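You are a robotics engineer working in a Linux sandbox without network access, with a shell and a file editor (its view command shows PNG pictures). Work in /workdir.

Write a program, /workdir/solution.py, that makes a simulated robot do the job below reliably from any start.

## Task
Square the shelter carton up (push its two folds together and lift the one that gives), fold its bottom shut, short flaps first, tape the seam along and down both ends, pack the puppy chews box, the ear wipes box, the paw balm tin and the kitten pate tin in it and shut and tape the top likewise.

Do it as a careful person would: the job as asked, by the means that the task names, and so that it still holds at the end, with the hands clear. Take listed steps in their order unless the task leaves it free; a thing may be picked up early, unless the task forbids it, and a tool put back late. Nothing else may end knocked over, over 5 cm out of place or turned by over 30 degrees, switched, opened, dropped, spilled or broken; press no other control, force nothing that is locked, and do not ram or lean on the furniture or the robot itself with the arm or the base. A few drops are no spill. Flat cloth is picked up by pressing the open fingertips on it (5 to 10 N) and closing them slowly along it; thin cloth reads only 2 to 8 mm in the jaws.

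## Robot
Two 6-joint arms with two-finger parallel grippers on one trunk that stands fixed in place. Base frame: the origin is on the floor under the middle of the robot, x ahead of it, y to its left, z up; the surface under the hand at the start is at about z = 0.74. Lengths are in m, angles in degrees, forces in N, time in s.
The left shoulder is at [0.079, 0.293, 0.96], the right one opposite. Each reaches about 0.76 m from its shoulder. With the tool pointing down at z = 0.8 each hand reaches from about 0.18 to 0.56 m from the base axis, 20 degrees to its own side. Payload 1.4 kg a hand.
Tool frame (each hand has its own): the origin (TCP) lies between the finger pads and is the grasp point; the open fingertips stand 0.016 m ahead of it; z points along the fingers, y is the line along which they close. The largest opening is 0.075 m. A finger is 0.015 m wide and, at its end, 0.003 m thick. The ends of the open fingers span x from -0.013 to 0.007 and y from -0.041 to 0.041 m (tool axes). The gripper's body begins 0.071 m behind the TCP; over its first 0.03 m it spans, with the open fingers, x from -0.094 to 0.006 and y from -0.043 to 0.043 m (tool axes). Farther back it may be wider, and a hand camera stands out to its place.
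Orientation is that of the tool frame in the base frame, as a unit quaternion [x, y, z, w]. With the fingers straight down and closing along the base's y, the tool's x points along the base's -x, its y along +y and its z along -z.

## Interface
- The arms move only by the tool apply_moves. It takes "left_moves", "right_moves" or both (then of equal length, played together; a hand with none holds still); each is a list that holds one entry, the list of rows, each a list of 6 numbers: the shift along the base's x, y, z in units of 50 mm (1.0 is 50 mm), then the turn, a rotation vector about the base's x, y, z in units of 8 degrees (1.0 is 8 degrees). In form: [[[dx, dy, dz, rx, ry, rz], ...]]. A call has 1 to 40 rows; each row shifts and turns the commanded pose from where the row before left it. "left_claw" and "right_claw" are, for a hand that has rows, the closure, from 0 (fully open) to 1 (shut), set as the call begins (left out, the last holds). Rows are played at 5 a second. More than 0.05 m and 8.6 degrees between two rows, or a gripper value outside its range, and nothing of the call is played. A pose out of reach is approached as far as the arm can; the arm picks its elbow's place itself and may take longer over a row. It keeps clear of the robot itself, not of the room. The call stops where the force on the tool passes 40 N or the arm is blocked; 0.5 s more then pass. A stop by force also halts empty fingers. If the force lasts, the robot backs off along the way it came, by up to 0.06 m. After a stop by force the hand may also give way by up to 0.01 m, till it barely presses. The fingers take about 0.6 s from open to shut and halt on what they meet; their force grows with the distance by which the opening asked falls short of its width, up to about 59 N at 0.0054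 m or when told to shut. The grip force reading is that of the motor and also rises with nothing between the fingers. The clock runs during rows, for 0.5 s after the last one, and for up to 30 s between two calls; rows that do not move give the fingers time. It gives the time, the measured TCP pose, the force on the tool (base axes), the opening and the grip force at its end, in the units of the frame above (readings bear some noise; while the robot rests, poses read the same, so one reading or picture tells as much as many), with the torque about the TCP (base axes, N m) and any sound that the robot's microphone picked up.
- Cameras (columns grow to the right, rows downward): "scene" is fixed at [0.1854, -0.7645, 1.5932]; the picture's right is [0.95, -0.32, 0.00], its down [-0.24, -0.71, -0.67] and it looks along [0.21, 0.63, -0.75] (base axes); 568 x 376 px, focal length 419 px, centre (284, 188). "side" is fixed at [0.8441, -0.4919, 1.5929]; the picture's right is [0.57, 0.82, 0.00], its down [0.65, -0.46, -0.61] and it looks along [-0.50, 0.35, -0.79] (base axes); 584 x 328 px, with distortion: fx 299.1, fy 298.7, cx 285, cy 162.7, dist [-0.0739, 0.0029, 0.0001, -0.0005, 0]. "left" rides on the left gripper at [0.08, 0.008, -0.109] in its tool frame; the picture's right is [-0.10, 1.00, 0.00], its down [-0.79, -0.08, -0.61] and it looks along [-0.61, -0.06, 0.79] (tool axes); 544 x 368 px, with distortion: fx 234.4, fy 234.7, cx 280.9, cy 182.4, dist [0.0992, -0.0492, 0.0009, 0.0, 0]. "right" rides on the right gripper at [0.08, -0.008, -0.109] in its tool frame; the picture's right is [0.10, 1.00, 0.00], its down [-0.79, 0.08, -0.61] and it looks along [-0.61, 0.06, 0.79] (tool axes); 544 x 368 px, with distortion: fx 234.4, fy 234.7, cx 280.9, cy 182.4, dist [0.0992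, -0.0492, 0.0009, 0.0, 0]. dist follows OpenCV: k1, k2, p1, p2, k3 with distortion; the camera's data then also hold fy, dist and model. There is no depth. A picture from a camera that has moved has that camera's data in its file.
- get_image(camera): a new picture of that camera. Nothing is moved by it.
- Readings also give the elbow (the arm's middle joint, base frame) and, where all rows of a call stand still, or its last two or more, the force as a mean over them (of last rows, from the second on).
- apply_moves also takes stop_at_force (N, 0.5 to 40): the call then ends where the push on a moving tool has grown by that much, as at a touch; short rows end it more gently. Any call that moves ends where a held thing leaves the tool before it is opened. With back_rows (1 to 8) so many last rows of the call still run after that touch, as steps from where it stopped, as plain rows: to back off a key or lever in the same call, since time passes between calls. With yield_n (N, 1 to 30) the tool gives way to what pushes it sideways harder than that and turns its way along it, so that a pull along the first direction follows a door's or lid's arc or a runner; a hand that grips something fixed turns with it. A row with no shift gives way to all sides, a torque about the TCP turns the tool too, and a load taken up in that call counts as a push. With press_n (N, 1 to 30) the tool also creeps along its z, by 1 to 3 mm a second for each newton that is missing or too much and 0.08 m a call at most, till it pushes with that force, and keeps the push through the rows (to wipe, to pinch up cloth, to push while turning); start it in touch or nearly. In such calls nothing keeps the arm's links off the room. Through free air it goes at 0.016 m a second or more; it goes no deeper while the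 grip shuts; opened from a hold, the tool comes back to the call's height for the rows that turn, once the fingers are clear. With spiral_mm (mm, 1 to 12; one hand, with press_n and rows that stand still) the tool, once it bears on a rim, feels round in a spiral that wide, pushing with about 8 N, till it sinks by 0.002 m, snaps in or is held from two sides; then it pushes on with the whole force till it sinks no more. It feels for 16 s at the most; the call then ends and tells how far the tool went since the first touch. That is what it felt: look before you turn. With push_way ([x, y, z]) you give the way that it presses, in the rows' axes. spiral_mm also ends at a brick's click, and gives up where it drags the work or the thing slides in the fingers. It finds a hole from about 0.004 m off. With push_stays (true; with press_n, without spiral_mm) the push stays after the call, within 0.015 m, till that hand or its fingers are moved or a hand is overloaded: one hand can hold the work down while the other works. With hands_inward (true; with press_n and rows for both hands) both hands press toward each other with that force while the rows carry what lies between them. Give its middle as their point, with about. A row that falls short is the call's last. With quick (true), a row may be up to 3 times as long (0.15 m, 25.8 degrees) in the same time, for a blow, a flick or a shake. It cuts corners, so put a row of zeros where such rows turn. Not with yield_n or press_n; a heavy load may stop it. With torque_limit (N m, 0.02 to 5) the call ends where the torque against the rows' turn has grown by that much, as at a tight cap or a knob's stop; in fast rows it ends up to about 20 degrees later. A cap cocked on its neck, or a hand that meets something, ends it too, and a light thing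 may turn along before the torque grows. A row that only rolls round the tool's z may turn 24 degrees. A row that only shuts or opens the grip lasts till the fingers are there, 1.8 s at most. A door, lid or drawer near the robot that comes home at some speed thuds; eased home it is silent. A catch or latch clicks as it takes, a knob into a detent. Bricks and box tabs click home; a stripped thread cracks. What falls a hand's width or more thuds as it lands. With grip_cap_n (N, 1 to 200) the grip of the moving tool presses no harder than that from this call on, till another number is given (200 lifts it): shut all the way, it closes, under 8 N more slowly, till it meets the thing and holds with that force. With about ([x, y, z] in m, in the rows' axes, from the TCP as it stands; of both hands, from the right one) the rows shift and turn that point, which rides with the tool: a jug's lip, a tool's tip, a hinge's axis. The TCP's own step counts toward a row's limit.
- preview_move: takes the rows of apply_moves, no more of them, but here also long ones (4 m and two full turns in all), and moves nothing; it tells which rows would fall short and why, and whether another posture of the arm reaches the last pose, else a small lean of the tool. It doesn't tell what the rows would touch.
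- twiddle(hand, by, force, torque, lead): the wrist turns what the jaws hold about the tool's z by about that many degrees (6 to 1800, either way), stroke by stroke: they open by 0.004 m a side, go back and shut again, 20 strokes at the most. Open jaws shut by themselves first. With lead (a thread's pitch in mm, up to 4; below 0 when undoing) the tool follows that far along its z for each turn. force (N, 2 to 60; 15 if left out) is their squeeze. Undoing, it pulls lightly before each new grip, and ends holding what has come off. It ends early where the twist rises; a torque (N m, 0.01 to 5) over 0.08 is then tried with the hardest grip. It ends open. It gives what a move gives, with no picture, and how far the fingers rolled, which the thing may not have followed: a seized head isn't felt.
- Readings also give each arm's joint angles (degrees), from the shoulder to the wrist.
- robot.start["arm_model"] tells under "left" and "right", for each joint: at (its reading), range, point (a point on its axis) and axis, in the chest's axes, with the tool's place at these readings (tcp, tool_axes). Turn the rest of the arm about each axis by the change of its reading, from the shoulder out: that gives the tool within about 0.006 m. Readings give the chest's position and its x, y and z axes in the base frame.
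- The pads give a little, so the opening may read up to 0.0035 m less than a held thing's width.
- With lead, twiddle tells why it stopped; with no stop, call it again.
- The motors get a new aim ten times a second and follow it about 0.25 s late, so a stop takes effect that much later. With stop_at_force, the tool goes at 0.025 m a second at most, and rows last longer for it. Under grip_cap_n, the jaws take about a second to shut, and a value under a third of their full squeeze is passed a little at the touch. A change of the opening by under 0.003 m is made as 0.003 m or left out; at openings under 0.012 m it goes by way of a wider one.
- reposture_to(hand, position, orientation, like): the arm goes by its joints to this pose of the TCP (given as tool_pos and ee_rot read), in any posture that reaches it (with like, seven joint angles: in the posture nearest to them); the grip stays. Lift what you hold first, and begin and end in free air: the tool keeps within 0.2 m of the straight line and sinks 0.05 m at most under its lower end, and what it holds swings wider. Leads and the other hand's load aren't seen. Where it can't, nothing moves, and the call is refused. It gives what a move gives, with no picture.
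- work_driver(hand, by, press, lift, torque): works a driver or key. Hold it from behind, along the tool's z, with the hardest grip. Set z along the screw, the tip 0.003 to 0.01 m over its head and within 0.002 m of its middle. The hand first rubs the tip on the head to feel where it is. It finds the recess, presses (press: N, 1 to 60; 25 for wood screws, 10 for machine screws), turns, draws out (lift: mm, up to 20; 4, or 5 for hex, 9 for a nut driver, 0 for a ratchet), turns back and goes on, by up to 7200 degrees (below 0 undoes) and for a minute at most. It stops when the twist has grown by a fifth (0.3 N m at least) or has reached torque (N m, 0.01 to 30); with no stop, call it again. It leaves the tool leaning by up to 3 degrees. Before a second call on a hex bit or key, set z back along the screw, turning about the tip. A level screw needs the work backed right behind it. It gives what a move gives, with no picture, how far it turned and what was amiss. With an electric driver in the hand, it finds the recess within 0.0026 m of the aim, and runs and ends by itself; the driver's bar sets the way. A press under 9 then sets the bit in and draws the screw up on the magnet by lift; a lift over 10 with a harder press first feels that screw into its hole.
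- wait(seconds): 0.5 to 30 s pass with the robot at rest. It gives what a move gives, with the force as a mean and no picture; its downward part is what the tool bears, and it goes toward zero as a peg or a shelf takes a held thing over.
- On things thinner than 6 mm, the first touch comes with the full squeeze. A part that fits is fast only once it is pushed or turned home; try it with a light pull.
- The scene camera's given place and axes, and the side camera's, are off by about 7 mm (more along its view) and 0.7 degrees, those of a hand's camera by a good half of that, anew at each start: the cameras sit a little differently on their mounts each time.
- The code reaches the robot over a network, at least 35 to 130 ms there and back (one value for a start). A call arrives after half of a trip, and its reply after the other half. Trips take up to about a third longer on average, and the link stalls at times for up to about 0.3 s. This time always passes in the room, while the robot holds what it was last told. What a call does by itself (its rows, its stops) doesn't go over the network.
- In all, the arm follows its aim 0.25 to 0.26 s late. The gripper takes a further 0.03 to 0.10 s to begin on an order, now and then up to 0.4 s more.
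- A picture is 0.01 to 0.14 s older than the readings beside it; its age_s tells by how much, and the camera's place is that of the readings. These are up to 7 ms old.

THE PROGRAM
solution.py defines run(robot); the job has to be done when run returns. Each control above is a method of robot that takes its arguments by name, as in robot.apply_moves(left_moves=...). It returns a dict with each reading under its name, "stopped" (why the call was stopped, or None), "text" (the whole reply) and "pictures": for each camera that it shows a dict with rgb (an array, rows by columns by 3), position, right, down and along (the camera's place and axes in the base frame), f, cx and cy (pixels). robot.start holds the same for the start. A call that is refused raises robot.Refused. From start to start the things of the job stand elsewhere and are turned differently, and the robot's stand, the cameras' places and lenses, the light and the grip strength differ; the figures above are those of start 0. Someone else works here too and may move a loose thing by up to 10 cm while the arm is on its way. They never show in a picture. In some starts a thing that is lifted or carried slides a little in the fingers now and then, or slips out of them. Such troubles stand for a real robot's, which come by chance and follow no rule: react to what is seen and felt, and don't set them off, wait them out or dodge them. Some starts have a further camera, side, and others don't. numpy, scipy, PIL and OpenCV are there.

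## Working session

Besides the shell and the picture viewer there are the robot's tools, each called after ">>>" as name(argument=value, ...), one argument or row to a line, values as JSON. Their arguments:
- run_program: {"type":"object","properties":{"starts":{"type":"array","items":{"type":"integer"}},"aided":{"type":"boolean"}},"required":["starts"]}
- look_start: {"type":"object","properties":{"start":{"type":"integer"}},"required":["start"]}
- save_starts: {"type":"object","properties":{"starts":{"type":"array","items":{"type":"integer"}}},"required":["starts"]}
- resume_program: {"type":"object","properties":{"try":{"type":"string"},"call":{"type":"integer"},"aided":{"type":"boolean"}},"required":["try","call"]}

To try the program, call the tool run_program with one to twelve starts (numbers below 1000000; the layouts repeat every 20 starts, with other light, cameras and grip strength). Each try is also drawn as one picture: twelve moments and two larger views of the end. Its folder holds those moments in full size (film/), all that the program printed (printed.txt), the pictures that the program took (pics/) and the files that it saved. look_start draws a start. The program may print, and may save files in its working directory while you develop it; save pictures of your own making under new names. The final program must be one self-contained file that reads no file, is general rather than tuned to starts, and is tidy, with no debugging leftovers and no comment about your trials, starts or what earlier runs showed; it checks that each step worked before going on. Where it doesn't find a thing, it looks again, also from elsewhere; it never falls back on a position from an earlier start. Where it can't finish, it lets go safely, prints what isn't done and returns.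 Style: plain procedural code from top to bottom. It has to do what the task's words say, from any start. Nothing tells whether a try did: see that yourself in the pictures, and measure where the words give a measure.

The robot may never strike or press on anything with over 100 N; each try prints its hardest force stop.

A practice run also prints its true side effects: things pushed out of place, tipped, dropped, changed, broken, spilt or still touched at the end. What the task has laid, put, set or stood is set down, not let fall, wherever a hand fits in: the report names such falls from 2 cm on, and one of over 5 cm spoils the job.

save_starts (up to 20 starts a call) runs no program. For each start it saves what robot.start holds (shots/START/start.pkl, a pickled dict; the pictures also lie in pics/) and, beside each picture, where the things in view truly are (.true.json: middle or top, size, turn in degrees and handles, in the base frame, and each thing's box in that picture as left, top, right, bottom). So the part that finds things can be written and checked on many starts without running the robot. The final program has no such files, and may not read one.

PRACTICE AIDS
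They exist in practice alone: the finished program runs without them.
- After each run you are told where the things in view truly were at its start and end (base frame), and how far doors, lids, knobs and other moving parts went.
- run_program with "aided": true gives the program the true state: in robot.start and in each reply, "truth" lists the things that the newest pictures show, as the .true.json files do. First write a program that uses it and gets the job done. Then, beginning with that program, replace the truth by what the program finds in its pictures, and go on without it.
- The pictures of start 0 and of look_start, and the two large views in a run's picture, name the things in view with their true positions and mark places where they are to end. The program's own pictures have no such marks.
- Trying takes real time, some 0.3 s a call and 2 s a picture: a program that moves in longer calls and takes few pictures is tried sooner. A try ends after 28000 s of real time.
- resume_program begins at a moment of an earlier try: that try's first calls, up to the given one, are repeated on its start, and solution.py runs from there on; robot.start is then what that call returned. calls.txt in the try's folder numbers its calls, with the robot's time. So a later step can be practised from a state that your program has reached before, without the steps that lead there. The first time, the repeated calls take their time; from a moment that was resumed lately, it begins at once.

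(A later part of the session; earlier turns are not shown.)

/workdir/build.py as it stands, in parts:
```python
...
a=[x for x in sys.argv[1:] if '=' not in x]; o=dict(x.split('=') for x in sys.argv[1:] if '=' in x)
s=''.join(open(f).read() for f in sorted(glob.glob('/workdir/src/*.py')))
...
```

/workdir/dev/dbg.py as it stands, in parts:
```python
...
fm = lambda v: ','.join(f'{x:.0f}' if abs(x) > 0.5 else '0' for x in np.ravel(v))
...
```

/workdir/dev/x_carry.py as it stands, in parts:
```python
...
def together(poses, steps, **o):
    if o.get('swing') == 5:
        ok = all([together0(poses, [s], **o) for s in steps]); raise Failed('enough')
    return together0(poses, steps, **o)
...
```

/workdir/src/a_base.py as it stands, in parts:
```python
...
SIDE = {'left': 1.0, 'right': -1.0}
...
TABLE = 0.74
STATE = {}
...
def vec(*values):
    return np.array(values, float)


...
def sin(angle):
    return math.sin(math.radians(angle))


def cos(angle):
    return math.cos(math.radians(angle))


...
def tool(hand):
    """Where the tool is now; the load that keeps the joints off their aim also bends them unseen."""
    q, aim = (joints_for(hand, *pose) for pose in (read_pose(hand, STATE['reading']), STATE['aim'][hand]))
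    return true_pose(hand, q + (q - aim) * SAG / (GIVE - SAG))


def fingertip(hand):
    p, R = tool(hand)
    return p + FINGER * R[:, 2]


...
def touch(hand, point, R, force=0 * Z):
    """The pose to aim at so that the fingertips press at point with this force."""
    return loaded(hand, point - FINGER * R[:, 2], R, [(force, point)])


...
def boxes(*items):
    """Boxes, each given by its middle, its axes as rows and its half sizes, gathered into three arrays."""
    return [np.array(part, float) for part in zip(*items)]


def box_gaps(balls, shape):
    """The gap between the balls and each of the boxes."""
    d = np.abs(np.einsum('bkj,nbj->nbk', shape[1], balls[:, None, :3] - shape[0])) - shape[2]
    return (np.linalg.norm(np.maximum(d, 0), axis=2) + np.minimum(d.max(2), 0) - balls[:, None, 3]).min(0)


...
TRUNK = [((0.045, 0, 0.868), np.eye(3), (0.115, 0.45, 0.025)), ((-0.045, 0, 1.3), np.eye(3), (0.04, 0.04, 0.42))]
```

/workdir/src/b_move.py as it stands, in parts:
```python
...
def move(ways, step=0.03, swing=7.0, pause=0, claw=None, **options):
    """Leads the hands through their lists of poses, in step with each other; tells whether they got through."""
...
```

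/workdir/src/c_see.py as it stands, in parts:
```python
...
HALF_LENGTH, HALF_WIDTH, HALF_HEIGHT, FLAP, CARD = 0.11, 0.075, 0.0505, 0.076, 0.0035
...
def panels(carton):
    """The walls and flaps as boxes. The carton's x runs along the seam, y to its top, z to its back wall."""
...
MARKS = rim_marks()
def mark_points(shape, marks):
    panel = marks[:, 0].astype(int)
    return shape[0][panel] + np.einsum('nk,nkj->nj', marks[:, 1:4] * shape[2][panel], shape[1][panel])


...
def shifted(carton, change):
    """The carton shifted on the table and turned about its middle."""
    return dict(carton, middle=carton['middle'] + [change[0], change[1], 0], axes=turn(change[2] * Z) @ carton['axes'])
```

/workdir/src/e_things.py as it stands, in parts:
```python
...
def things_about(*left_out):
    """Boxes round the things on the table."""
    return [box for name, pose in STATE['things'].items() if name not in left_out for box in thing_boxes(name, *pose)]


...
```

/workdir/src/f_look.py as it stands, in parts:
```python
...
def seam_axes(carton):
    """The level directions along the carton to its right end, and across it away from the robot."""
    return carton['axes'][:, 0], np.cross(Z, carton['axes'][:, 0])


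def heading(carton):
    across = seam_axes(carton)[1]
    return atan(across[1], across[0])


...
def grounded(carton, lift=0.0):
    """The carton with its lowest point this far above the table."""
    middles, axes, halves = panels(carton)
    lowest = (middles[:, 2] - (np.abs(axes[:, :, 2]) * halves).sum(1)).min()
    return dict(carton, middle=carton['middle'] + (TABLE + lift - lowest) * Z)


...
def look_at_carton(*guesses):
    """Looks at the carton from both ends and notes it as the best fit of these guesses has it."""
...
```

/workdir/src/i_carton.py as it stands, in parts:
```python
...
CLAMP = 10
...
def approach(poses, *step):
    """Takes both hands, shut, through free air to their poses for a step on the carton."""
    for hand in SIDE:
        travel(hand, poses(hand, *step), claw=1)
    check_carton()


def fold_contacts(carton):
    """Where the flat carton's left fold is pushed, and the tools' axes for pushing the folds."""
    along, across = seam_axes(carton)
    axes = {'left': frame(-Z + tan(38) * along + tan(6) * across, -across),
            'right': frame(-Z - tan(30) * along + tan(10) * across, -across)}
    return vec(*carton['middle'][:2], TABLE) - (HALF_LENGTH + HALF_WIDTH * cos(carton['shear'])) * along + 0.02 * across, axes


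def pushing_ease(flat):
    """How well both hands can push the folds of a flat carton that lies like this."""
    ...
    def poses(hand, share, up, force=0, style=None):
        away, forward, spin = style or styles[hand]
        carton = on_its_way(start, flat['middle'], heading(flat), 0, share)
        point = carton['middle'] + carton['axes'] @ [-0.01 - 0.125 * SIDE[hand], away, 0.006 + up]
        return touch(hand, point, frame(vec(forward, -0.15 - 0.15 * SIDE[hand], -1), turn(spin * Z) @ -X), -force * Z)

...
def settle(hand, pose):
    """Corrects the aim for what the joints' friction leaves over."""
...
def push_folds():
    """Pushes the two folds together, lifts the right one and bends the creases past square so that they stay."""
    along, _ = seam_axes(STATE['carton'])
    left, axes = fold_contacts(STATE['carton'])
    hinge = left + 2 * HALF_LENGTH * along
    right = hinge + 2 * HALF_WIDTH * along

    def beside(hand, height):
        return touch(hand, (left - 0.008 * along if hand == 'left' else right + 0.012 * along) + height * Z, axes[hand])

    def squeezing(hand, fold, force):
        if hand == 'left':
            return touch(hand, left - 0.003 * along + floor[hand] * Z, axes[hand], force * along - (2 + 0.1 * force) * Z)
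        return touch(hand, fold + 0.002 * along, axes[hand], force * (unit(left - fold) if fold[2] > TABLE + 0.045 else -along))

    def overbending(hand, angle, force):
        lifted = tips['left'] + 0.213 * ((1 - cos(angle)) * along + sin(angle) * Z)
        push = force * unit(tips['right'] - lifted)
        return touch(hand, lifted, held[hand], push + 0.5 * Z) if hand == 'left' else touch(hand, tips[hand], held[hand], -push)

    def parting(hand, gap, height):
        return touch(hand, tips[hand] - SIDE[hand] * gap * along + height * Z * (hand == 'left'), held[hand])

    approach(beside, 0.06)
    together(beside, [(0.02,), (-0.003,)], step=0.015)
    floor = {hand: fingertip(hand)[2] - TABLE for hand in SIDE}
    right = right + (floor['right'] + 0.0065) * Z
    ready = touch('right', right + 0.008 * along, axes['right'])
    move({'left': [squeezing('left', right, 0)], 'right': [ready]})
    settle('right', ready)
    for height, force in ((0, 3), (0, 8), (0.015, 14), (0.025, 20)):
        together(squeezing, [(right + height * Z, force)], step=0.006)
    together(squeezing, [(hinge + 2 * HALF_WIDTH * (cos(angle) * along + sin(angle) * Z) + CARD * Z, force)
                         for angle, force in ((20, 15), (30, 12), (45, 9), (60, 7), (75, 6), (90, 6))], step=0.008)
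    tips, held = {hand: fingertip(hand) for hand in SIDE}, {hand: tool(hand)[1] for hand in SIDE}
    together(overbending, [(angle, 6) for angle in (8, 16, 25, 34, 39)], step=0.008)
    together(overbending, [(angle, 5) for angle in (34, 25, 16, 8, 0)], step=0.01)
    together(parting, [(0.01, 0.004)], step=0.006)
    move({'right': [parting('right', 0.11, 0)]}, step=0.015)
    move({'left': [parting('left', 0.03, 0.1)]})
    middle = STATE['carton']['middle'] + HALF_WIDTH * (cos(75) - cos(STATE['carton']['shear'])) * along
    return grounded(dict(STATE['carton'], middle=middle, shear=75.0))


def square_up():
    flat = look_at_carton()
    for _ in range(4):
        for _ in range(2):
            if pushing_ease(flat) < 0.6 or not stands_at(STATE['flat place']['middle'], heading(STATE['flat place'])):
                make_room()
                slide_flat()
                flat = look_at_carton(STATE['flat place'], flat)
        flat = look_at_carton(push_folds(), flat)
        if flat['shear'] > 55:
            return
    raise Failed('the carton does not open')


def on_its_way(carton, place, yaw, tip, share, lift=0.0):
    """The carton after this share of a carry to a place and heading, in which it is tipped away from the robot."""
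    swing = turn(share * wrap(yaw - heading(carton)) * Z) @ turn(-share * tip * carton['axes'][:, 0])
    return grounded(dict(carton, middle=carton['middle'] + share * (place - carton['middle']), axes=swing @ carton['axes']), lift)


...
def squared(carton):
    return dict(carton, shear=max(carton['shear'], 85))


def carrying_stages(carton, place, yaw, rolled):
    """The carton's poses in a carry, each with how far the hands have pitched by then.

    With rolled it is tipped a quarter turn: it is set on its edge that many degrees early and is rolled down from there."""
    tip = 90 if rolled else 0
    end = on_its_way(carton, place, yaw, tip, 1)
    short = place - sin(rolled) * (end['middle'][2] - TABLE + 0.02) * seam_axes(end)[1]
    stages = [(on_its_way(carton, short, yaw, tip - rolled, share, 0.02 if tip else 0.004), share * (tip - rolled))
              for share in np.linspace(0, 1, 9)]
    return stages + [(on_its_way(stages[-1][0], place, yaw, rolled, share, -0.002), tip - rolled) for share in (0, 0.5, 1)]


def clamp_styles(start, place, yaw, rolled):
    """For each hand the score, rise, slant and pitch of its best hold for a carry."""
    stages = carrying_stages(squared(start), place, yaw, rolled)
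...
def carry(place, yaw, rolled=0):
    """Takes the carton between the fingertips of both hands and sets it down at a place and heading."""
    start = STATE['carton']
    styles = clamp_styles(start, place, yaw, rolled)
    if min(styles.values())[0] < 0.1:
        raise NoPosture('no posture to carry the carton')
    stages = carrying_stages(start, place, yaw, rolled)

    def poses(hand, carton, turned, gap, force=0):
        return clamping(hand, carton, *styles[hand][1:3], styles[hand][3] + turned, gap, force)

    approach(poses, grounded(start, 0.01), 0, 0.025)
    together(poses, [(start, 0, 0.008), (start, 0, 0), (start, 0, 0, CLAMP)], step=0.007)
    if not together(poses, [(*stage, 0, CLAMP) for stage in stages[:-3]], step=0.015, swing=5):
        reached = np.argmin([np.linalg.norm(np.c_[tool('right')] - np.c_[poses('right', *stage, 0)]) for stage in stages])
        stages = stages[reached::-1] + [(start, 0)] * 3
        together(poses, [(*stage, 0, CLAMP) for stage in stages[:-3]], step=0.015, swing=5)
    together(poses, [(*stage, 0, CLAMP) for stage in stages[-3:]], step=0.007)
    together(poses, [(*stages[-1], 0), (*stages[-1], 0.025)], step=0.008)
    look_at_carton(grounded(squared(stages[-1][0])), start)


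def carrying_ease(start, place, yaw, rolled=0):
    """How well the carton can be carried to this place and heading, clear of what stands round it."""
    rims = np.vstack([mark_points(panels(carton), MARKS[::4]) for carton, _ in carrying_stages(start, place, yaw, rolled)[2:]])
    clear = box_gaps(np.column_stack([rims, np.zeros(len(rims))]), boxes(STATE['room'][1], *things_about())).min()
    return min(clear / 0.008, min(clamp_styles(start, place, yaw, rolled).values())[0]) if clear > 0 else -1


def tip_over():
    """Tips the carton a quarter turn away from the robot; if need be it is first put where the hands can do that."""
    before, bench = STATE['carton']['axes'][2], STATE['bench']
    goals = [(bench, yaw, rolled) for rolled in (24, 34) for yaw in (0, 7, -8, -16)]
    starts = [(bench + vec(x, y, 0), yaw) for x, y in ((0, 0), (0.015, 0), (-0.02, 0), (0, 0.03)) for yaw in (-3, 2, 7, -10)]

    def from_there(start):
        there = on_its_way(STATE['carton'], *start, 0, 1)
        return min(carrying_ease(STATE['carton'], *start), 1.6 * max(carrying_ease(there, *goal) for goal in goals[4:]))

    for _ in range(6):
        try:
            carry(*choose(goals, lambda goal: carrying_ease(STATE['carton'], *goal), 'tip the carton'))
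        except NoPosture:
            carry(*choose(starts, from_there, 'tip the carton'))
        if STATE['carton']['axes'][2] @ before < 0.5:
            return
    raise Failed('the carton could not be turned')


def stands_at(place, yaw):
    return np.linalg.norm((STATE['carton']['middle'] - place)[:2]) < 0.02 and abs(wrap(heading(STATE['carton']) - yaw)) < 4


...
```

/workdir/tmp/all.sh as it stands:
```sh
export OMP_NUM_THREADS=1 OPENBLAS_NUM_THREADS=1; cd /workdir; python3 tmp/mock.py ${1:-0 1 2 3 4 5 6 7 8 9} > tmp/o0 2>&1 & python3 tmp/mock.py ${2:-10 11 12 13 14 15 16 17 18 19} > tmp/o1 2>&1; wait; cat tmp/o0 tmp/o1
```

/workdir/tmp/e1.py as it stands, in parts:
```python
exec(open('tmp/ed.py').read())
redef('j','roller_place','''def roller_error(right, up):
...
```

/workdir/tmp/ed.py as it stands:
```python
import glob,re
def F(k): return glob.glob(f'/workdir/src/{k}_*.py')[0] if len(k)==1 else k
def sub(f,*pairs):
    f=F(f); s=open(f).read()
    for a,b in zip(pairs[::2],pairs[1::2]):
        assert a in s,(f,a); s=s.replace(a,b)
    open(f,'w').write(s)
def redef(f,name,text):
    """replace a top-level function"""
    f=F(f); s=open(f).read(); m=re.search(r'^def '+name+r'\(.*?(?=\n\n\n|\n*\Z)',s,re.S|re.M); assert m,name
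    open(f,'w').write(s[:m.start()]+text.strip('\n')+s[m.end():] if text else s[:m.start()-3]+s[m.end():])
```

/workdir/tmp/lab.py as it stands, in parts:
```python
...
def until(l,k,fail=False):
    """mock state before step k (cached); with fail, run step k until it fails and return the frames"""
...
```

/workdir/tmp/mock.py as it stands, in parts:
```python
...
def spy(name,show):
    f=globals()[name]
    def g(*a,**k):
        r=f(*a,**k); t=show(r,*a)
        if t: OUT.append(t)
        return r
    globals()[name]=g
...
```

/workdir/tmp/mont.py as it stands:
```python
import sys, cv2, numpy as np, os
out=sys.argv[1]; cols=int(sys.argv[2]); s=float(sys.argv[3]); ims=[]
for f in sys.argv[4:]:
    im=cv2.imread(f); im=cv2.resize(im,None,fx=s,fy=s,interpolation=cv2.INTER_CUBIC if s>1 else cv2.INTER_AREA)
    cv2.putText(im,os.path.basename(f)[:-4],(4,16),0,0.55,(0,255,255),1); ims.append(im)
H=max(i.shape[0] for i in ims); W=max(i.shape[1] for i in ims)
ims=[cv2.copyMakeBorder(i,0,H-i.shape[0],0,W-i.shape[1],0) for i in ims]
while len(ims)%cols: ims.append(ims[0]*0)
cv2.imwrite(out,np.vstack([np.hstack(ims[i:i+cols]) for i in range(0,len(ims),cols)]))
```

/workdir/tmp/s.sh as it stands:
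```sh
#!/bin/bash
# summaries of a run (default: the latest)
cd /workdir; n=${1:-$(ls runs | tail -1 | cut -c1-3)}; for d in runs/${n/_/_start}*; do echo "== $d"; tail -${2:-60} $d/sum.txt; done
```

>>> resume_program(
  try="067_start6",
  call=97,
  aided=true,
)

```text
start 6: the program ran to its end; ended at 217 s after 13 calls; force stops 0; side effects: none; picture: runs/068_start6/film.png
truly, at the start (base frame, m): shelter carton middle [0.301, -0.112, 0.742], turned -93.0 degrees; puppy chews box middle [0.237, 0.051, 0.757], turned 89.0 degrees; shelter carton inside top [0.257, -0.11, 0.818], turned -93.0 degrees; ear wipes box middle [0.4, 0.222, 0.753], turned -54.0 degrees; paw balm tin middle [0.203, 0.237, 0.755], turned -23.0 degrees; kitten pate tin middle [0.334, 0.127, 0.757], turned 6.0 degrees; shelter carton left wall middle [0.303, -0.077, 0.748], turned to 2.0 degrees (shut 90.0, open 0.0); shelter carton left top flap middle [0.388, -0.081, 0.748], turned to 0.0 degrees (shut 90.0, open 0.0); shelter carton left bottom flap middle [0.218, -0.073, 0.748], turned to 0.0 degrees (shut 90.0, open 0.0); shelter carton front top flap middle [0.39, -0.116, 0.742], turned to 0.0 degrees (shut 90.0, open 0.0); shelter carton front bottom flap middle [0.213, -0.108, 0.742], turned to 0.0 degrees (shut 90.0, open 0.0); shelter carton back wall middle [0.294, -0.261, 0.751], turned to 178.0 degrees (shut 90.0, open 0.0); shelter carton back top flap middle [0.383, -0.266, 0.751], turned to 0.0 degrees (shut 90.0, open 0.0); shelter carton back bottom flap middle [0.205, -0.257, 0.751], turned to 0.0 degrees (shut 90.0, open 0.0); treat tube middle [0.355, 0.356, 0.781], turned -86.0 degrees; treat tube middle [0.246, 0.366, 0.781], turned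 -89.0 degrees
truly, at the end (base frame, m): shelter carton middle [0.332, -0.104, 0.742], turned -105.0 degrees; puppy chews box middle [0.247, 0.141, 0.757], turned 87.0 degrees; shelter carton inside top [0.289, -0.093, 0.818], turned -105.0 degrees; ear wipes box middle [0.4, 0.222, 0.753], turned -54.0 degrees; paw balm tin middle [0.203, 0.237, 0.755], turned -23.0 degrees; kitten pate tin middle [0.334, 0.127, 0.757], turned 6.0 degrees; shelter carton back bottom flap middle [0.233, -0.132, 0.886], turned to 0.1 degrees (shut 90.0, open 0.0); shelter carton back wall middle [0.319, -0.155, 0.886], turned to 110.4 degrees (shut 90.0, open 0.0); shelter carton left bottom flap middle [0.272, 0.0, 0.815], turned to -0.0 degrees (shut 90.0, open 0.0); shelter carton right bottom flap middle [0.214, -0.216, 0.813], turned to -0.6 degrees (shut 90.0, open 0.0); shelter carton right wall middle [0.297, -0.238, 0.813], turned to 69.6 degrees (shut 90.0, open 0.0); shelter carton left wall middle [0.354, -0.022, 0.815], turned to 69.6 degrees (shut 90.0, open 0.0); shelter carton right top flap middle [0.379, -0.259, 0.813], turned to -0.0 degrees (shut 90.0, open 0.0); shelter carton back top flap middle [0.405, -0.178, 0.886], turned to 0.1 degrees (shut 90.0, open 0.0); shelter carton left top flap middle [0.436, -0.043, 0.815], turned to -0.0 degrees (shut 90.0, open 0.0); shelter carton front bottom flap middle [0.246, -0.082, 0.743], turned to 1.2 degrees (shut 90.0, open 0.0)
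truly, parts that move: shelter carton left wall turns from 90 (shut) to 0 (open) degrees: 2 at the start, 2 to 135 on the way, 69.6 at the end; shelter carton left top flap turns from 90 (shut) to 0 (open) degrees: 0 at the start, 0 to 0 on the way, -0 at the end; shelter carton left bottom flap turns from 90 (shut) to 0 (open) degrees: 0 at the start, 0 to 0 on the way, -0 at the end; shelter carton front top flap turns from 90 (shut) to 0 (open) degrees: 0 at the start, 0 to 0.6 on the way, 0.6 at the end; shelter carton front bottom flap turns from 90 (shut) to 0 (open) degrees: 0 at the start, 0 to 4.1 on the way, 1.2 at the end; shelter carton back wall turns from 90 (shut) to 0 (open) degrees: 178 at the start, 45 to 178 on the way, 110.4 at the end; shelter carton back top flap turns from 90 (shut) to 0 (open) degrees: 0 at the start, 0 to 0.1 on the way, 0.1 at the end; shelter carton back bottom flap turns from 90 (shut) to 0 (open) degrees: 0 at the start, 0 to 0.1 on the way, 0.1 at the end
```

```bash
cd /workdir; grep carry runs/068_start6/log.txt | cut -c1-150 | sed 's/ b0,0,0,0//; s/ t0,0,0,0//' | head -11
```

```text
101 carry |l 352,-18,815 F1,8,-2 |r 334,-243,827 F0,-8,-1 | C 344,-128,819 y-5 p-0 r0 s90
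102 carry |l 353,-18,836 F0,8,-2 |r 333,-243,846 F0,-7,-2 | C 343,-128,839 y-5 p-0 r-0 s91
103 carry |l 348,-19,850 F1,7,-1 |r 320,-243,862 F-2,-5,0 | C 335,-129,854 y-8 p-7 r0 s92
104 carry |l 340,-21,863 F2,8,-2 |r 308,-245,876 F-1,-8,-1 | C 324,-130,868 y-9 p-14 r1 s92
105 carry |l 334,-23,875 F1,6,-1 |r 299,-246,889 F0,-6,0 | C 318,-132,880 y-9 p-14 r1 s91
106 carry |l 326,-25,885 F0,8,-1 |r 292,-249,898 F0,-7,0 | C 311,-135,890 y-9 p-9 r1 s87 b2,0,0,0
107 carry |l 318,-27,893 F1,7,-1 |r 284,-251,906 F1,-7,0 | C 303,-136,899 y-9 p-3 r2 s83 b4,0,0,0
108 carry |l 310,-29,900 F1,8,-1 |r 270,-251,911 F0,-7,1 | C 294,-138,905 y-10 p5 r4 s78 b1,0,0,0
109 carry |l 299,-48,916 F0,0,0 |r 256,-243,923 F-1,0,0 | C 318,-127,835 y-16 p-1 r9 s72 b1,0,0,-1
110 carry |l 293,-52,920 F-2,0,0 |r 246,-242,927 F-1,1,0 | C 325,-130,814 y-15 p-0 r-0 s70 b1,0,0,-1 t1,0,0,0
## FAIL @110 Failed('enough') together:2119<carry:1596<tip_over:1624<attempt:1943
```

```bash
cd /workdir; cat > tmp/e.py <<'E'
exec(open('tmp/ed.py').read())
redef('i','carrying_stages','''
def carrying_stages(carton, place, yaw, rolled):
    """The carton's poses in a carry, each with how far the hands have pitched by then.

    With rolled it is tipped a quarter turn: once its flaps have passed the trunk it is drawn nearer,
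    set on its edge that many degrees early, and rolled down from there."""
    tip, stages = 90 if rolled else 0, []
    end = on_its_way(carton, place, yaw, tip, 1)
    nearer = -sin(rolled) * (end['middle'][2] - TABLE + 0.02) * seam_axes(end)[1]
    for share in np.linspace(0, 1, 9):
        lifted = on_its_way(carton, place, yaw, tip - rolled, share, 0.02 if tip else 0.004)
        stages.append((shifted(lifted, max(0, 2 * share - 1) ** 1.3 * nearer), share * (tip - rolled)))
    return stages + [(on_its_way(stages[-1][0], place, yaw, rolled, share, -0.002), tip - rolled) for share in ((0, 0.5, 1) if tip else [0])]
''')
sub('i',"""    if not together(poses, [(*stage, 0, CLAMP) for stage in stages[:-3]], step=0.015, swing=5):
        reached = np.argmin([np.linalg.norm(np.c_[tool('right')] - np.c_[poses('right', *stage, 0)]) for stage in stages])
        stages = stages[reached::-1] + [(start, 0)] * 3
        together(poses, [(*stage, 0, CLAMP) for stage in stages[:-3]], step=0.015, swing=5)
    together(poses, [(*stage, 0, CLAMP) for stage in stages[-3:]], step=0.007)
    together(poses, [(*stages[-1], 0), (*stages[-1], 0.025)], step=0.008)
    look_at_carton(grounded(squared(stages[-1][0])), start)
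""","""    guesses, passed, returning = [grounded(squared(stages[-1][0])), start], [(start, 0)], False
    while stages and np.linalg.norm(fingertip('right') - fingertip('left')) > 2 * HALF_LENGTH - 0.006:
        passed.append(stages.pop(0))
        if not together(poses, [(*passed[-1], 0, CLAMP)], step=0.008, swing=5) and not returning:
            stages, returning = passed[-2::-1], True
    together(poses, [(*passed[-1], 0), (*passed[-1], 0.025)], step=0.008)
    look_at_carton(*sorted(guesses, key=lambda guess: np.linalg.norm(guess['axes'] - passed[-1][0]['axes'])))
""",
'''sets it down at a place and heading."""''','''sets it down at a place and heading.

    If the arms are held up on the way, they put it back; if it slides out, they part at once."""''',
"boxes(STATE['room'][1], *things_about())).min()\n    return min(clear","boxes(STATE['room'][1], *TRUNK, *things_about())).min()\n    return min(clear",
"""    along, _ = seam_axes(STATE['carton'])
    left, axes = fold_contacts(STATE['carton'])
    hinge = left + 2 * HALF_LENGTH * along
    right = hinge + 2 * HALF_WIDTH * along
""","""    along, shear = seam_axes(STATE['carton'])[0], STATE['carton']['shear']
    left, axes = fold_contacts(STATE['carton'])
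    right = left + 2 * (HALF_LENGTH + HALF_WIDTH) * along

    def right_fold(angle):
        return left + 2 * HALF_LENGTH * along + 2 * HALF_WIDTH * (cos(angle) * along + sin(angle) * Z) + CARD * Z
""",
"    right = right + (floor['right'] + 0.0065) * Z\n","    right = right + (floor['right'] + 0.0065) * Z if shear < 5 else right_fold(shear) + (floor['right'] - 0.003) * Z\n",
"((0, 3), (0, 8), (0.015, 14), (0.025, 20)):","((0, 3), (0, 8), (0.015, 14), (0.025, 20))[:4 if shear < 5 else 1]:",
"""    together(squeezing, [(hinge + 2 * HALF_WIDTH * (cos(angle) * along + sin(angle) * Z) + CARD * Z, force)
                         for angle, force in ((20, 15), (30, 12), (45, 9), (60, 7), (75, 6), (90, 6))], step=0.008)
""","""    together(squeezing, [(right_fold(angle), force) for angle, force in ((20, 15), (30, 12), (45, 9), (60, 7), (75, 6), (90, 6)) if angle > shear + 5],
             step=0.008)
""","(cos(75) - cos(STATE['carton']['shear']))","(cos(75) - cos(shear))",
"            if pushing_ease(flat) < 0.6 or not stands_at(STATE['flat place']['middle'], heading(STATE['flat place'])):","            if flat['shear'] < 5 and (pushing_ease(flat) < 0.6 or not stands_at(STATE['flat place']['middle'], heading(STATE['flat place']))):",
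"flat['shear'] > 55","flat['shear'] > 62",
"""    for _ in range(6):
        try:
""","""    for _ in range(6):
        if STATE['carton']['shear'] < 62 and before[2] > 0.5:
            square_up()
        try:
""")
E
python3 tmp/e.py; sh tmp/all.sh "26 28 37" "46 21 48" | cut -c1-110;  python3 build.py 5 from=067_6 call=107 first=5
```

```text
26 365s 149c 37p cpu15 s-chews s-pate slide 35,-12/-4 C-8T:1.0 C31:1.0 B1.0 FAIL 10 lay the carton on its side
28 364s 148c 37p cpu16 s-balm s-pate slide 36,-16/0 C0T:1.0 C32:1.0 B1.1 FAIL 10 lay the carton on its side: n
37 855s 333c 79p cpu35 slide 39,-22/-8 C0T:1.0 C38:1.0 B1.4 C7T:1.0 C0T:1.0 in0.8/24 s-chews in0.8/24 in0.6/-1
46 366s 149c 37p cpu16 s-chews s-pate slide 35,-12/-4 C-8T:1.0 C31:1.0 B0.9 FAIL 10 lay the carton on its side
21 873s 344c 80p cpu47 s-wipes s-pate slide 38,-18/-20 C-16T:0.7 C35:1.0 B1.1 C7T:0.8 C0T:1.0 in0.7/24 s-chews
48 363s 148c 37p cpu16 s-balm s-pate slide 36,-16/0 C0T:1.0 C32:1.0 B1.1 FAIL 10 lay the carton on its side: n
resume 067_start6 call 107
```

```bash
cd /workdir; cat tmp/lab.py | head -40; cat > tmp/t.py <<'E'
exec(open('/workdir/tmp/lab.py').read())
until(26,10)
b=STATE['bench']; print(b, (b-STATE['edge'])@STATE['inward'], STATE['inward'])
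for y0 in (31,0):
  c=on_its_way(STATE['carton'],b,y0,0,1)
  for yaw,rolled in ((0,24),(7,24),(0,34),(7,34)):
    st=carrying_stages(c,b,yaw,rolled)
    G=np.array([box_gaps(np.c_[mark_points(panels(k),MARKS),np.zeros(len(MARKS))],boxes(TRUNK[0],STATE['room'][1])) for k,_ in st])
    print(y0,yaw,rolled,fm(G[:,0]*1000),'boards',fm(G[:,1].min()*1000),{h:round(v[0],1) for h,v in clamp_styles(c,b,yaw,rolled).items()})
E
FRESH=1 python3 tmp/t.py
```

```text
__name__='lab'; exec(open('/workdir/tmp/mock.py').read())
setup(13)
def stage(x,y,yaw,k,depth=None,short=None,long=None):
    """carton after k quarter tips"""
    edge=vec(x-(depth or np.interp(x,[.38,.42],[.2,.115])),y,TABLE); STATE.update(edge=edge,inward=X,things={},room=furniture(edge,np.eye(3)))
    c=dict(middle=vec(x,y,1),axes=turn(yaw*Z)@turn(90*k*Y)@turn(-90*Z),shear=90. if k else 78.,bottom=np.full(4,90.*(k>1)),top=np.zeros(4))
    STATE['carton']=grounded(with_flaps(c,long,short)); return STATE['carton']
def why(hand,poses,width=0.,things=()):
    o=[]
    for i,(p,R) in enumerate(poses):
        q=motor_angles(hand,p,R); m=np.minimum(q-Q_LOW,Q_HIGH-q); o.append((m.min()/8,f'#{i} j{m.argmin()+1}={q[m.argmin()]:.0f}'))
        b=arm_balls(hand,p,R,width); stem=b[np.linalg.norm(b[:,:3]-p,axis=1)>.05]
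        for bs,sh,sc,nm in ((arm_balls(hand,*chain(hand,q)[:2],width)+[0,0,0,.014],boxes(*TRUNK),.012,'trunk'),(stem,boxes(*STATE['room'],*things),.008,'box')):
            g=np.array([box_gaps(e[None],sh) for e in bs]); k,j=np.unravel_index(g.argmin(),g.shape); o.append((g.min()/sc,f'#{i} {nm}{j} {g.min()*1000:.0f}mm ball {fm(1000*R.T@(bs[k,:3]-p))}'))
    return ' | '.join(f'{a:.1f} {b}' for a,b in sorted(o)[:3])
def until(l,k,fail=False):
    """mock state before step k (cached); with fail, run step k until it fails and return the frames"""
    f=f'/tmp/st_{l}_{k}.pkl'; m=setup(l)
    if os.path.exists(f) and not os.environ.get('FRESH'):
        st,m.c,m.r=pickle.load(open(f,'rb')); STATE.update(st)
    else:
        for name,g in job()[:k]: g()
        pickle.dump(({a:b for a,b in STATE.items() if a!='robot'},m.c,m.r),open(f,'wb'))
    if fail:
        try: job()[k][1]()
        except Failed as e: print('failed:',e); return {fr.f_code.co_name:fr.f_locals for fr,_ in traceback.walk_tb(e.__traceback__)}
def plan_view(extra=()):
    im=np.full((300,600,3),255,np.uint8); px=lambda P: np.column_stack([(0.45-P[:,1])*500,(0.65-P[:,0])*500]).astype(np.int32)
    for bs,col in (([STATE['room'][0],TRUNK[0],CLUTTER],(200,200,200)),(STATE['room'][2:],(0,0,0)),(carton_boxes(),(0,100,180)),(things_about(),(200,0,0)),(extra,(0,0,255))):
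        for m,A,h in bs: cv2.polylines(im,[cv2.convexHull(px(block(np.array(h))@A+m))],True,col,1)
    e=STATE['edge']+.37*STATE['inward']; lf=np.cross(Z,STATE['inward']); cv2.polylines(im,[px(np.array([e-lf,e+lf]))],False,(0,0,0)); return im
[ 0.3523 -0.168   0.74  ] 0.21151005032974987 [ 0.9994 -0.0349  0.    ]
31 0 24 67,64,55,42,35,26,17,10,9,5,32,66 boards 36 {'left': np.float64(-0.2), 'right': 1.0}
31 7 24 67,63,54,40,31,21,10,1,1,-6,21,55 boards 36 {'left': np.float64(0.9), 'right': 1.0}
31 0 34 67,66,60,50,41,29,15,1,-6,-12,21,66 boards 36 {'left': np.float64(0.7), 'right': 1.0}
31 7 34 67,65,58,48,37,24,8,-7,-13,-22,10,55 boards 36 {'left': 1.0, 'right': 1.0}
0 0 24 114,104,89,70,58,43,29,16,9,5,32,66 boards 77 {'left': 1.0, 'right': 1.0}
0 7 24 114,103,86,66,52,36,21,6,1,-6,21,55 boards 77 {'left': 1.0, 'right': 1.0}
0 0 34 114,106,94,78,64,46,27,7,-6,-12,21,66 boards 77 {'left': 1.0, 'right': 1.0}
0 7 34 114,104,91,74,59,39,19,-2,-13,-22,10,55 boards 77 {'left': 1.0, 'right': 1.0}
```

```bash
cd /workdir; cat > tmp/e.py <<'E'
exec(open('tmp/ed.py').read())
redef('i','carrying_ease','''
def carrying_ease(start, place, yaw, rolled=0):
    """How well the carton can be carried to this place and heading, clear of what stands round it and of the table's edge."""
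    rims = np.vstack([mark_points(panels(carton), MARKS[::3]) for carton, _ in carrying_stages(start, place, yaw, rolled)[2:]])
    clear = min(box_gaps(np.column_stack([rims, np.zeros(len(rims))]), boxes(STATE['room'][1], *TRUNK, *things_about())).min(),
                ((rims[rims[:, 2] < TABLE + 0.003] - STATE['edge']) @ STATE['inward']).min(initial=1) + 0.02 * (not rolled))
    return min(clear / 0.01, min(clamp_styles(start, place, yaw, rolled).values())[0]) if clear > 0 else -1
''')
sub('i',"goals = [(bench, yaw, rolled) for rolled in (24, 34) for yaw in (0, 7, -8, -16)]","goals = [(bench + x * X, yaw, rolled) for x in (0, 0.018, 0.036) for rolled in (24, 34) for yaw in (0, 7, -8, -16)]",
"min(carrying_ease(STATE['carton'], *start), 1.6 * max(carrying_ease(there, *goal) for goal in goals[4:]))","carrying_ease(STATE['carton'], *start) * any(carrying_ease(there, *goal) > 0.55 for goal in goals)")
E
python3 tmp/e.py; cat tmp/spies.py; sed -i "s/f'C{/f'C{(a[0]-STATE[\"bench\"])[0]*100:.0f}\/{/" tmp/spies.py; grep -c bench tmp/spies.py
```

```text
spy('clamp_styles',lambda r,*a: STATE.update(cs=min(r.values())[0]))
spy('carry',lambda r,*a: 'C%d%s:%.1f'%(a[1],'T' if len(a)>2 else '',STATE['cs']))
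spy('shift_good',lambda r,*a: 's-'+a[0].split()[1])
spy('slide_flat',lambda r,*a: 'slide '+fm(STATE['flat place']['middle'][:2]*100)+'/'+fm(heading(STATE['flat place'])))
spy('way_in',lambda r,*a: f'in{r[0]:.1f}/{r[1]}')
spy('brace_style',lambda r,*a: f'B{r[0]:.1f}')
spy('choose',lambda r,o,s,w: f'[{w} {s(r):.1f}]' if s(r)<.7 else '')
job0=job
def job(): return job0()[:int(os.environ.get('N',99))]
0
```

```bash
cd /workdir; cat > tmp/spies.py <<'E'
spy('clamp_styles',lambda r,*a: STATE.update(cs=min(r.values())[0]))
spy('carry',lambda r,*a: '%s%d%s%s'%('T' if len(a)>2 else 'C',a[1],'+%d'%round((a[0]-STATE['bench'])[0]*100) if (a[0]!=STATE['bench']).any() else '',':%.1f'%STATE['cs'] if STATE['cs']<.9 else ''))
spy('shift_good',lambda r,*a: a[0].split()[1][0]+'!'*(not r))
spy('way_in',lambda r,*a: f'in{r[0]:.1f}'*int(r[0]<.45))
spy('brace_style',lambda r,*a: f'B{r[0]:.1f}'*int(r[0]<.9))
spy('choose',lambda r,o,s,w: f'[{w[:14]} {s(r):.1f}]' if s(r)<.6 else '')
job0=job
def job(): return job0()[:int(os.environ.get('N',99))]
E
sed -i "s/print(l,f\"{m.r\['clock'\]:.0f}s {m.n}c {STATE.get('np')}p cpu{time.time()-t0:.0f}\"/print(l,f\"x{STATE['bench'][0]*100:.0f}\"/" tmp/mock.py; python3 build.py 5 from=067_6 call=107 first=5; (sh tmp/all.sh "20 21 22 23 24 25 26 27 28 29" "30 31 32 33 34 35 36 37 38 39" > tmp/all.txt 2>&1 &)
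```

```text
resume 067_start6 call 107
```

```bash
cd /workdir; python3 build.py 5 from=067_6 call=110 first=5
```

```text
resume 067_start6 call 110
```

>>> resume_program(
  try="067_start6",
  call=110,
  aided=true,
)

```text
start 6: the program ran to its end; ended at 392 s after 85 calls; force stops 0; side effects: none; picture: runs/069_start6/film.png
truly, at the start (base frame, m): shelter carton middle [0.301, -0.112, 0.742], turned -93.0 degrees; puppy chews box middle [0.237, 0.051, 0.757], turned 89.0 degrees; shelter carton inside top [0.257, -0.11, 0.818], turned -93.0 degrees; ear wipes box middle [0.4, 0.222, 0.753], turned -54.0 degrees; paw balm tin middle [0.203, 0.237, 0.755], turned -23.0 degrees; kitten pate tin middle [0.334, 0.127, 0.757], turned 6.0 degrees; shelter carton left wall middle [0.303, -0.077, 0.748], turned to 2.0 degrees (shut 90.0, open 0.0); shelter carton left top flap middle [0.388, -0.081, 0.748], turned to 0.0 degrees (shut 90.0, open 0.0); shelter carton left bottom flap middle [0.218, -0.073, 0.748], turned to 0.0 degrees (shut 90.0, open 0.0); shelter carton front top flap middle [0.39, -0.116, 0.742], turned to 0.0 degrees (shut 90.0, open 0.0); shelter carton front bottom flap middle [0.213, -0.108, 0.742], turned to 0.0 degrees (shut 90.0, open 0.0); shelter carton back wall middle [0.294, -0.261, 0.751], turned to 178.0 degrees (shut 90.0, open 0.0); shelter carton back top flap middle [0.383, -0.266, 0.751], turned to 0.0 degrees (shut 90.0, open 0.0); shelter carton back bottom flap middle [0.205, -0.257, 0.751], turned to 0.0 degrees (shut 90.0, open 0.0); treat tube middle [0.355, 0.356, 0.781], turned -86.0 degrees; treat tube middle [0.246, 0.366, 0.781], turned -89.0 degrees
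truly, at the end (base frame, m): shelter carton middle [0.352, -0.101, 0.742], turned -113.0 degrees; puppy chews box middle [0.247, 0.141, 0.757], turned 87.0 degrees; shelter carton inside top [0.311, -0.084, 0.818], turned -113.0 degrees; ear wipes box middle [0.4, 0.222, 0.753], turned -54.0 degrees; paw balm tin middle [0.203, 0.237, 0.755], turned -23.0 degrees; kitten pate tin middle [0.334, 0.127, 0.757], turned 6.0 degrees; shelter carton back wall middle [0.316, -0.187, 0.862], turned to 128.8 degrees (shut 90.0, open 0.0); shelter carton back top flap middle [0.398, -0.222, 0.862], turned to 0.1 degrees (shut 90.0, open 0.0); shelter carton back bottom flap middle [0.234, -0.153, 0.862], turned to 0.1 degrees (shut 90.0, open 0.0); shelter carton right top flap middle [0.37, -0.28, 0.801], turned to -0.0 degrees (shut 90.0, open 0.0); shelter carton right bottom flap middle [0.213, -0.214, 0.801], turned to 1.3 degrees (shut 90.0, open 0.0); shelter carton left bottom flap middle [0.298, -0.009, 0.803], turned to 0.0 degrees (shut 90.0, open 0.0); shelter carton left wall middle [0.377, -0.041, 0.803], turned to 51.2 degrees (shut 90.0, open 0.0); shelter carton left top flap middle [0.455, -0.074, 0.803], turned to 0.0 degrees (shut 90.0, open 0.0); shelter carton front bottom flap middle [0.27, -0.067, 0.742], turned to 1.0 degrees (shut 90.0, open 0.0); shelter carton front top flap middle [0.434, -0.135, 0.743], turned to 1.3 degrees (shut 90.0, open 0.0)
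truly, parts that move: shelter carton left wall turns from 90 (shut) to 0 (open) degrees: 2 at the start, 2 to 90.8 on the way, 51.2 at the end; shelter carton left top flap turns from 90 (shut) to 0 (open) degrees: 0 at the start, 0 to 0 on the way, 0 at the end; shelter carton left bottom flap turns from 90 (shut) to 0 (open) degrees: 0 at the start, 0 to 0 on the way, 0 at the end; shelter carton front top flap turns from 90 (shut) to 0 (open) degrees: 0 at the start, 0 to 1.7 on the way, 1.3 at the end; shelter carton front bottom flap turns from 90 (shut) to 0 (open) degrees: 0 at the start, 0 to 1 on the way, 1 at the end; shelter carton back wall turns from 90 (shut) to 0 (open) degrees: 178 at the start, 89.2 to 178 on the way, 128.8 at the end; shelter carton back top flap turns from 90 (shut) to 0 (open) degrees: 0 at the start, 0 to 0.1 on the way, 0.1 at the end; shelter carton back bottom flap turns from 90 (shut) to 0 (open) degrees: 0 at the start, 0 to 0.1 on the way, 0.1 at the end
```

```bash
cd /workdir; tmp/s.sh | cut -c1-200; grep -E 'push_folds' runs/069*/log.txt | cut -c1-150 | sed 's/ b[-0-9,]* t[-0-9,]*$//' | head -9; cat tmp/all.txt; ls runs/067_start5/s4[23]*.png | xargs -n1 basename | tr '\n' ' '
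```

```text
== runs/069_start6
[5@110]   !119 push_folds right hand out of reach, approached as far as the arm can: row 3 (row 
FAIL @195 Failed('the carton does not open') square_up:1524<tip_over:1631<attempt:1952
119 push_folds |l 416,2,760 F-1,0,0 |r 263,-361,772 F5,-4,13
##    !119 push_folds right hand out of reach, approached as far as the arm can: row 3 (row 
120 push_folds |l 415,2,777 F1,0,0 |r 289,-305,923 F0,0,-1
124 push_folds |l 414,-3,782 F-1,1,0 |r 292,-297,924 F1,0,0
125 push_folds |l 409,-10,785 F0,0,0 |r 328,-208,930 F0,0,-1
126 push_folds |l 385,-63,952 F0,0,0 |r 329,-200,970 F0,0,0
127 push_folds |l 403,-20,820 F-1,-1,0 |r 326,-204,965 F1,0,0
128 push_folds |l 412,1,811 F-1,0,0 |r 320,-217,962 F0,0,-2
129 push_folds |r 281,-312,961 F-1,0,0
s432_right.png s434_left.png s435_scene.png s437_right.png 
```

```bash
cd /workdir; cat > tmp/e.py <<'E'
exec(open('tmp/ed.py').read())
s=open(F('i')).read(); a=s.index("    approach(beside, 0.06)"); b=s.index("    together(squeezing, [(right_fold(angle)")
sub('i',s[a:b],"""    approach(beside, 0.06)
    together(beside, [(0.02,), (-0.003,)], step=0.015)
    floor = {hand: fingertip(hand)[2] - TABLE for hand in SIDE}
    if shear < 5:
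        right = vec(*right[:2], TABLE + floor['right'] + 0.0065)
        ready = touch('right', right + 0.008 * along, axes['right'])
        move({'left': [squeezing('left', right, 0)], 'right': [ready]})
        settle('right', ready)
        for height, force in ((0, 3), (0, 8), (0.015, 14), (0.025, 20)):
            together(squeezing, [(right + height * Z, force)], step=0.006)
    else:
        together(squeezing, [(right - 0.003 * Z, 3)], step=0.006)
""","    right = left + 2 * (HALF_LENGTH + HALF_WIDTH) * along\n","","    approach(beside, 0.06)\n","    right = right_fold(shear) if shear >= 5 else right_fold(0) - CARD * Z\n    approach(beside, 0.06)\n")
E
python3 tmp/e.py; python3 tmp/mont.py tmp/m.png 2 0.9 runs/067_start5/s432_right.png runs/067_start5/s434_left.png; awk '/^## 19/{p=1} p&&/roller|!/' runs/067_start5/log.txt | head -28 | sed 's/## *//; s/roller//; s/lay_tape heard://' | tr '\n' '|' | cut -c1-1900;  python3 build.py 5 from=067_6 call=110 first=5
```

```text
 138,-52 err 1,2,0 true 0,-1,7 trim 0,0,0 felt 0,0,0|   !391  rip| 126,-52 err 8,4,-1 true 8,0,6 trim 0,0,0 felt 0,0,0|   !392  rip, rip| 126,-6 err -1,6,3 true -2,2,12 trim 0,0,0 felt 6,0,0| 126,-6 err -78,-17,9 true -78,-21,18 trim 0,-4,-2 felt 6,0,0| 126,-6 err -91,-8,7 true -90,-12,15 trim 0,5,-10 felt 6,0,0|   !395  snap, rip, rip| 128,-4 err -26,27,5 true -27,23,15 trim 0,12,-16 felt 6,0,0| 128,-4 err -18,23,5 true -20,20,15 trim 10,2,-20 felt 6,0,0| 128,-4 err 22,-3,-18 true 20,-6,-10 trim 19,-8,-20 felt 6,0,0| 126,12 err 16,-3,-11 true 16,-9,-3 trim 10,-5,-10 felt 6,0,0| 126,12 err 8,-1,-2 true 7,-6,7 trim 1,-3,-1 felt 6,0,0| 104,16 err 6,-3,-2 true 6,-7,6 trim 1,-3,-1 felt 6,0,0| 104,12 err 5,-12,-9 true 5,-19,-1 trim 1,-3,-1 felt 6,0,0|   !402  rip| 104,12 err 4,-4,-10 true 4,-8,-2 trim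 1,7,-1 felt 6,0,0|   !403  rip, rip| 50,12 err 14,9,-9 true 13,3,-1 trim 1,7,-1 felt 6,0,-8|   !404  rip| 50,12 err 9,3,-9 true 7,-3,-1 trim -5,0,-1 felt 6,0,-8|   !405  rip, rip| 0,12 err 9,1,-7 true 7,-4,-1 trim -5,0,-1 felt 6,0,-8|   !409  rip, rip, rip| -70,12 err 9,4,-2 true 6,-1,2 trim -5,0,-1 felt 6,0,-8|   !412  rip, rip| -108,12 err 13,-1,0 true 10,-7,2 trim -5,0,-1 felt 6,0,-8| -108,12 err 7,0,0 true 5,-6,2 trim -11,1,-1 felt 6,0,-8|
resume 067_start6 call 110
```

View /workdir/tmp/m.png

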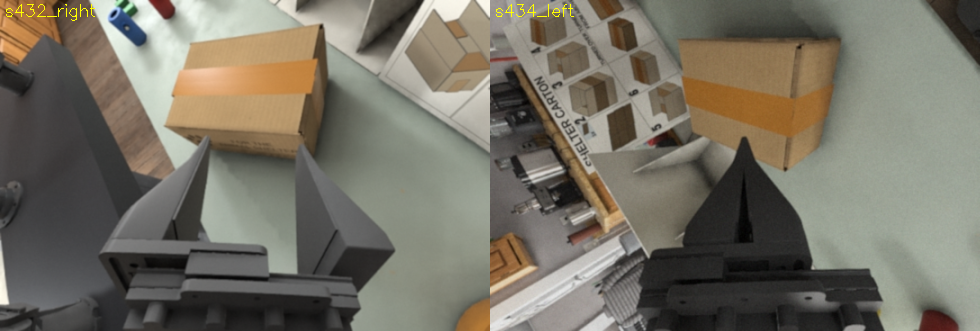

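>>> resume_program(
  try="067_start6",
  call=110,
  aided=true,
)

```text
start 6: the program ran to its end; ended at 347 s after 63 calls; force stops 0; side effects: none; picture: runs/070_start6/film.png
truly, at the start (base frame, m): shelter carton middle [0.301, -0.112, 0.742], turned -93.0 degrees; puppy chews box middle [0.237, 0.051, 0.757], turned 89.0 degrees; shelter carton inside top [0.257, -0.11, 0.818], turned -93.0 degrees; ear wipes box middle [0.4, 0.222, 0.753], turned -54.0 degrees; paw balm tin middle [0.203, 0.237, 0.755], turned -23.0 degrees; kitten pate tin middle [0.334, 0.127, 0.757], turned 6.0 degrees; shelter carton left wall middle [0.303, -0.077, 0.748], turned to 2.0 degrees (shut 90.0, open 0.0); shelter carton left top flap middle [0.388, -0.081, 0.748], turned to 0.0 degrees (shut 90.0, open 0.0); shelter carton left bottom flap middle [0.218, -0.073, 0.748], turned to 0.0 degrees (shut 90.0, open 0.0); shelter carton front top flap middle [0.39, -0.116, 0.742], turned to 0.0 degrees (shut 90.0, open 0.0); shelter carton front bottom flap middle [0.213, -0.108, 0.742], turned to 0.0 degrees (shut 90.0, open 0.0); shelter carton back wall middle [0.294, -0.261, 0.751], turned to 178.0 degrees (shut 90.0, open 0.0); shelter carton back top flap middle [0.383, -0.266, 0.751], turned to 0.0 degrees (shut 90.0, open 0.0); shelter carton back bottom flap middle [0.205, -0.257, 0.751], turned to 0.0 degrees (shut 90.0, open 0.0); treat tube middle [0.355, 0.356, 0.781], turned -86.0 degrees; treat tube middle [0.246, 0.366, 0.781], turned -89.0 degrees
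truly, at the end (base frame, m): shelter carton middle [0.268, -0.173, 0.866], turned -83.0 degrees; puppy chews box middle [0.247, 0.141, 0.757], turned 87.0 degrees; shelter carton inside top [0.344, -0.164, 0.911], turned -83.0 degrees; ear wipes box middle [0.4, 0.222, 0.753], turned -54.0 degrees; paw balm tin middle [0.203, 0.237, 0.755], turned -23.0 degrees; kitten pate tin middle [0.334, 0.127, 0.757], turned 6.0 degrees; shelter carton left bottom flap middle [0.331, -0.054, 0.951], turned to 0.0 degrees (shut 90.0, open 0.0); shelter carton front bottom flap middle [0.269, -0.173, 0.955], turned to 0.9 degrees (shut 90.0, open 0.0); shelter carton right bottom flap middle [0.358, -0.275, 0.951], turned to 1.0 degrees (shut 90.0, open 0.0); shelter carton left wall middle [0.331, -0.054, 0.866], turned to 88.9 degrees (shut 90.0, open 0.0); shelter carton back bottom flap middle [0.421, -0.157, 0.955], turned to 0.1 degrees (shut 90.0, open 0.0); shelter carton right wall middle [0.359, -0.276, 0.866], turned to 88.9 degrees (shut 90.0, open 0.0); shelter carton back wall middle [0.421, -0.157, 0.866], turned to 91.1 degrees (shut 90.0, open 0.0); shelter carton left top flap middle [0.331, -0.054, 0.782], turned to 0.0 degrees (shut 90.0, open 0.0); shelter carton front top flap middle [0.269, -0.173, 0.778], turned to 1.3 degrees (shut 90.0, open 0.0); shelter carton right top flap middle [0.359, -0.276, 0.782], turned to -0.0 degrees (shut 90.0, open 0.0)
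truly, parts that move: shelter carton left wall turns from 90 (shut) to 0 (open) degrees: 2 at the start, 2 to 135 on the way, 88.9 at the end; shelter carton left top flap turns from 90 (shut) to 0 (open) degrees: 0 at the start, 0 to 0 on the way, 0 at the end; shelter carton left bottom flap turns from 90 (shut) to 0 (open) degrees: 0 at the start, 0 to 0 on the way, 0 at the end; shelter carton front top flap turns from 90 (shut) to 0 (open) degrees: 0 at the start, 0 to 1.3 on the way, 1.3 at the end; shelter carton front bottom flap turns from 90 (shut) to 0 (open) degrees: 0 at the start, 0 to 1 on the way, 0.9 at the end; shelter carton back wall turns from 90 (shut) to 0 (open) degrees: 178 at the start, 45 to 178 on the way, 91.1 at the end; shelter carton back top flap turns from 90 (shut) to 0 (open) degrees: 0 at the start, 0 to 0.1 on the way, 0.1 at the end; shelter carton back bottom flap turns from 90 (shut) to 0 (open) degrees: 0 at the start, 0 to 0.1 on the way, 0.1 at the end
```

```bash
cd /workdir; tmp/s.sh | cut -c1-200; grep -E 'push_folds' runs/070*/log.txt | cut -c1-150 | sed 's/ b[-0-9,]* t[-0-9,]*$//' | head -6; cat tmp/all.txt | cut -c1-160
```

```text
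== runs/070_start6
[5@110]END @173 t347
119 push_folds |l 415,3,739 F-3,1,2 |r 287,-311,859 F-1,1,1
120 push_folds |l 413,-1,740 F3,4,5 |r 293,-295,860 F0,0,0 | C 336,-141,805 y-23 p0 r0 s55
121 push_folds |l 412,-10,741 F0,1,0 |r 329,-208,896 F-1,-2,0 | C 354,-99,821 y-22 p1 r0 s95
122 push_folds |l 392,-56,879 F1,4,-2 |r 332,-204,901 F0,-3,0 | C 345,-121,888 y-19 p4 r-37 s135
123 push_folds |l 408,-17,751 F-2,0,-1 |r 332,-205,900 F0,0,1 | C 352,-106,823 y-22 p0 r-3 s101
124 push_folds |l 417,0,745 F1,0,-1 |r 327,-215,901 F2,1,4 | C 349,-111,818 y-22 p-0 r0 s94
20 x39 p T0 C37 T7 T0 c w C37
21 x38 w p T-16:0.7 C35 T7+4:0.8 T0 c w b C35 B0.7
22 x38 c T0 C36 T7 T0 c p C36
23 x41 w T0 C38 T7 T0 c b C38
24 x41 c p T0 C38 T7 T0 w p C38
25 x41 c T0 C38 T7 T0 w b p C38
26 x35 c p T-8 C31 [tip the carton 0.5] T7+4:0.5 T0 c w b C31 B0.1
27 x49 c p T0 C41 T0+4 T0 c! b c! FAIL 12 pack the puppy chews box: no way to move the puppy chews box @bring_within_reach:137<pack:152
28 x36 b p T0 C32 C-3 T0+2 T0 c C32 B0.5
29 x44 T0 C39 T0+4 T0 c w b p C39
30 x41 c p T0 C38 T7 T0 w b p C38
31 x41 c p T0 C38 T7+2:0.8 T0 c w b p C38
32 x44 c T0 C40 T0+4 T0 w b p C40
33 x41 T0 C38 T7 T0 w p C38
34 x41 T0 C38 T7+2 T0 c w p C38
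35 x41 b p T0 C38 T7 T0 c w b C38
36 x41 T0 C38 T7+2:0.8 T0 c w b p C38
37 x41 T0 C38 T7+2 T0 c w b p C38
38 x41 b T0 C38 T7+2 T0 c b C38
39 x39 c p T0 C37 T7 T0 w C37
```

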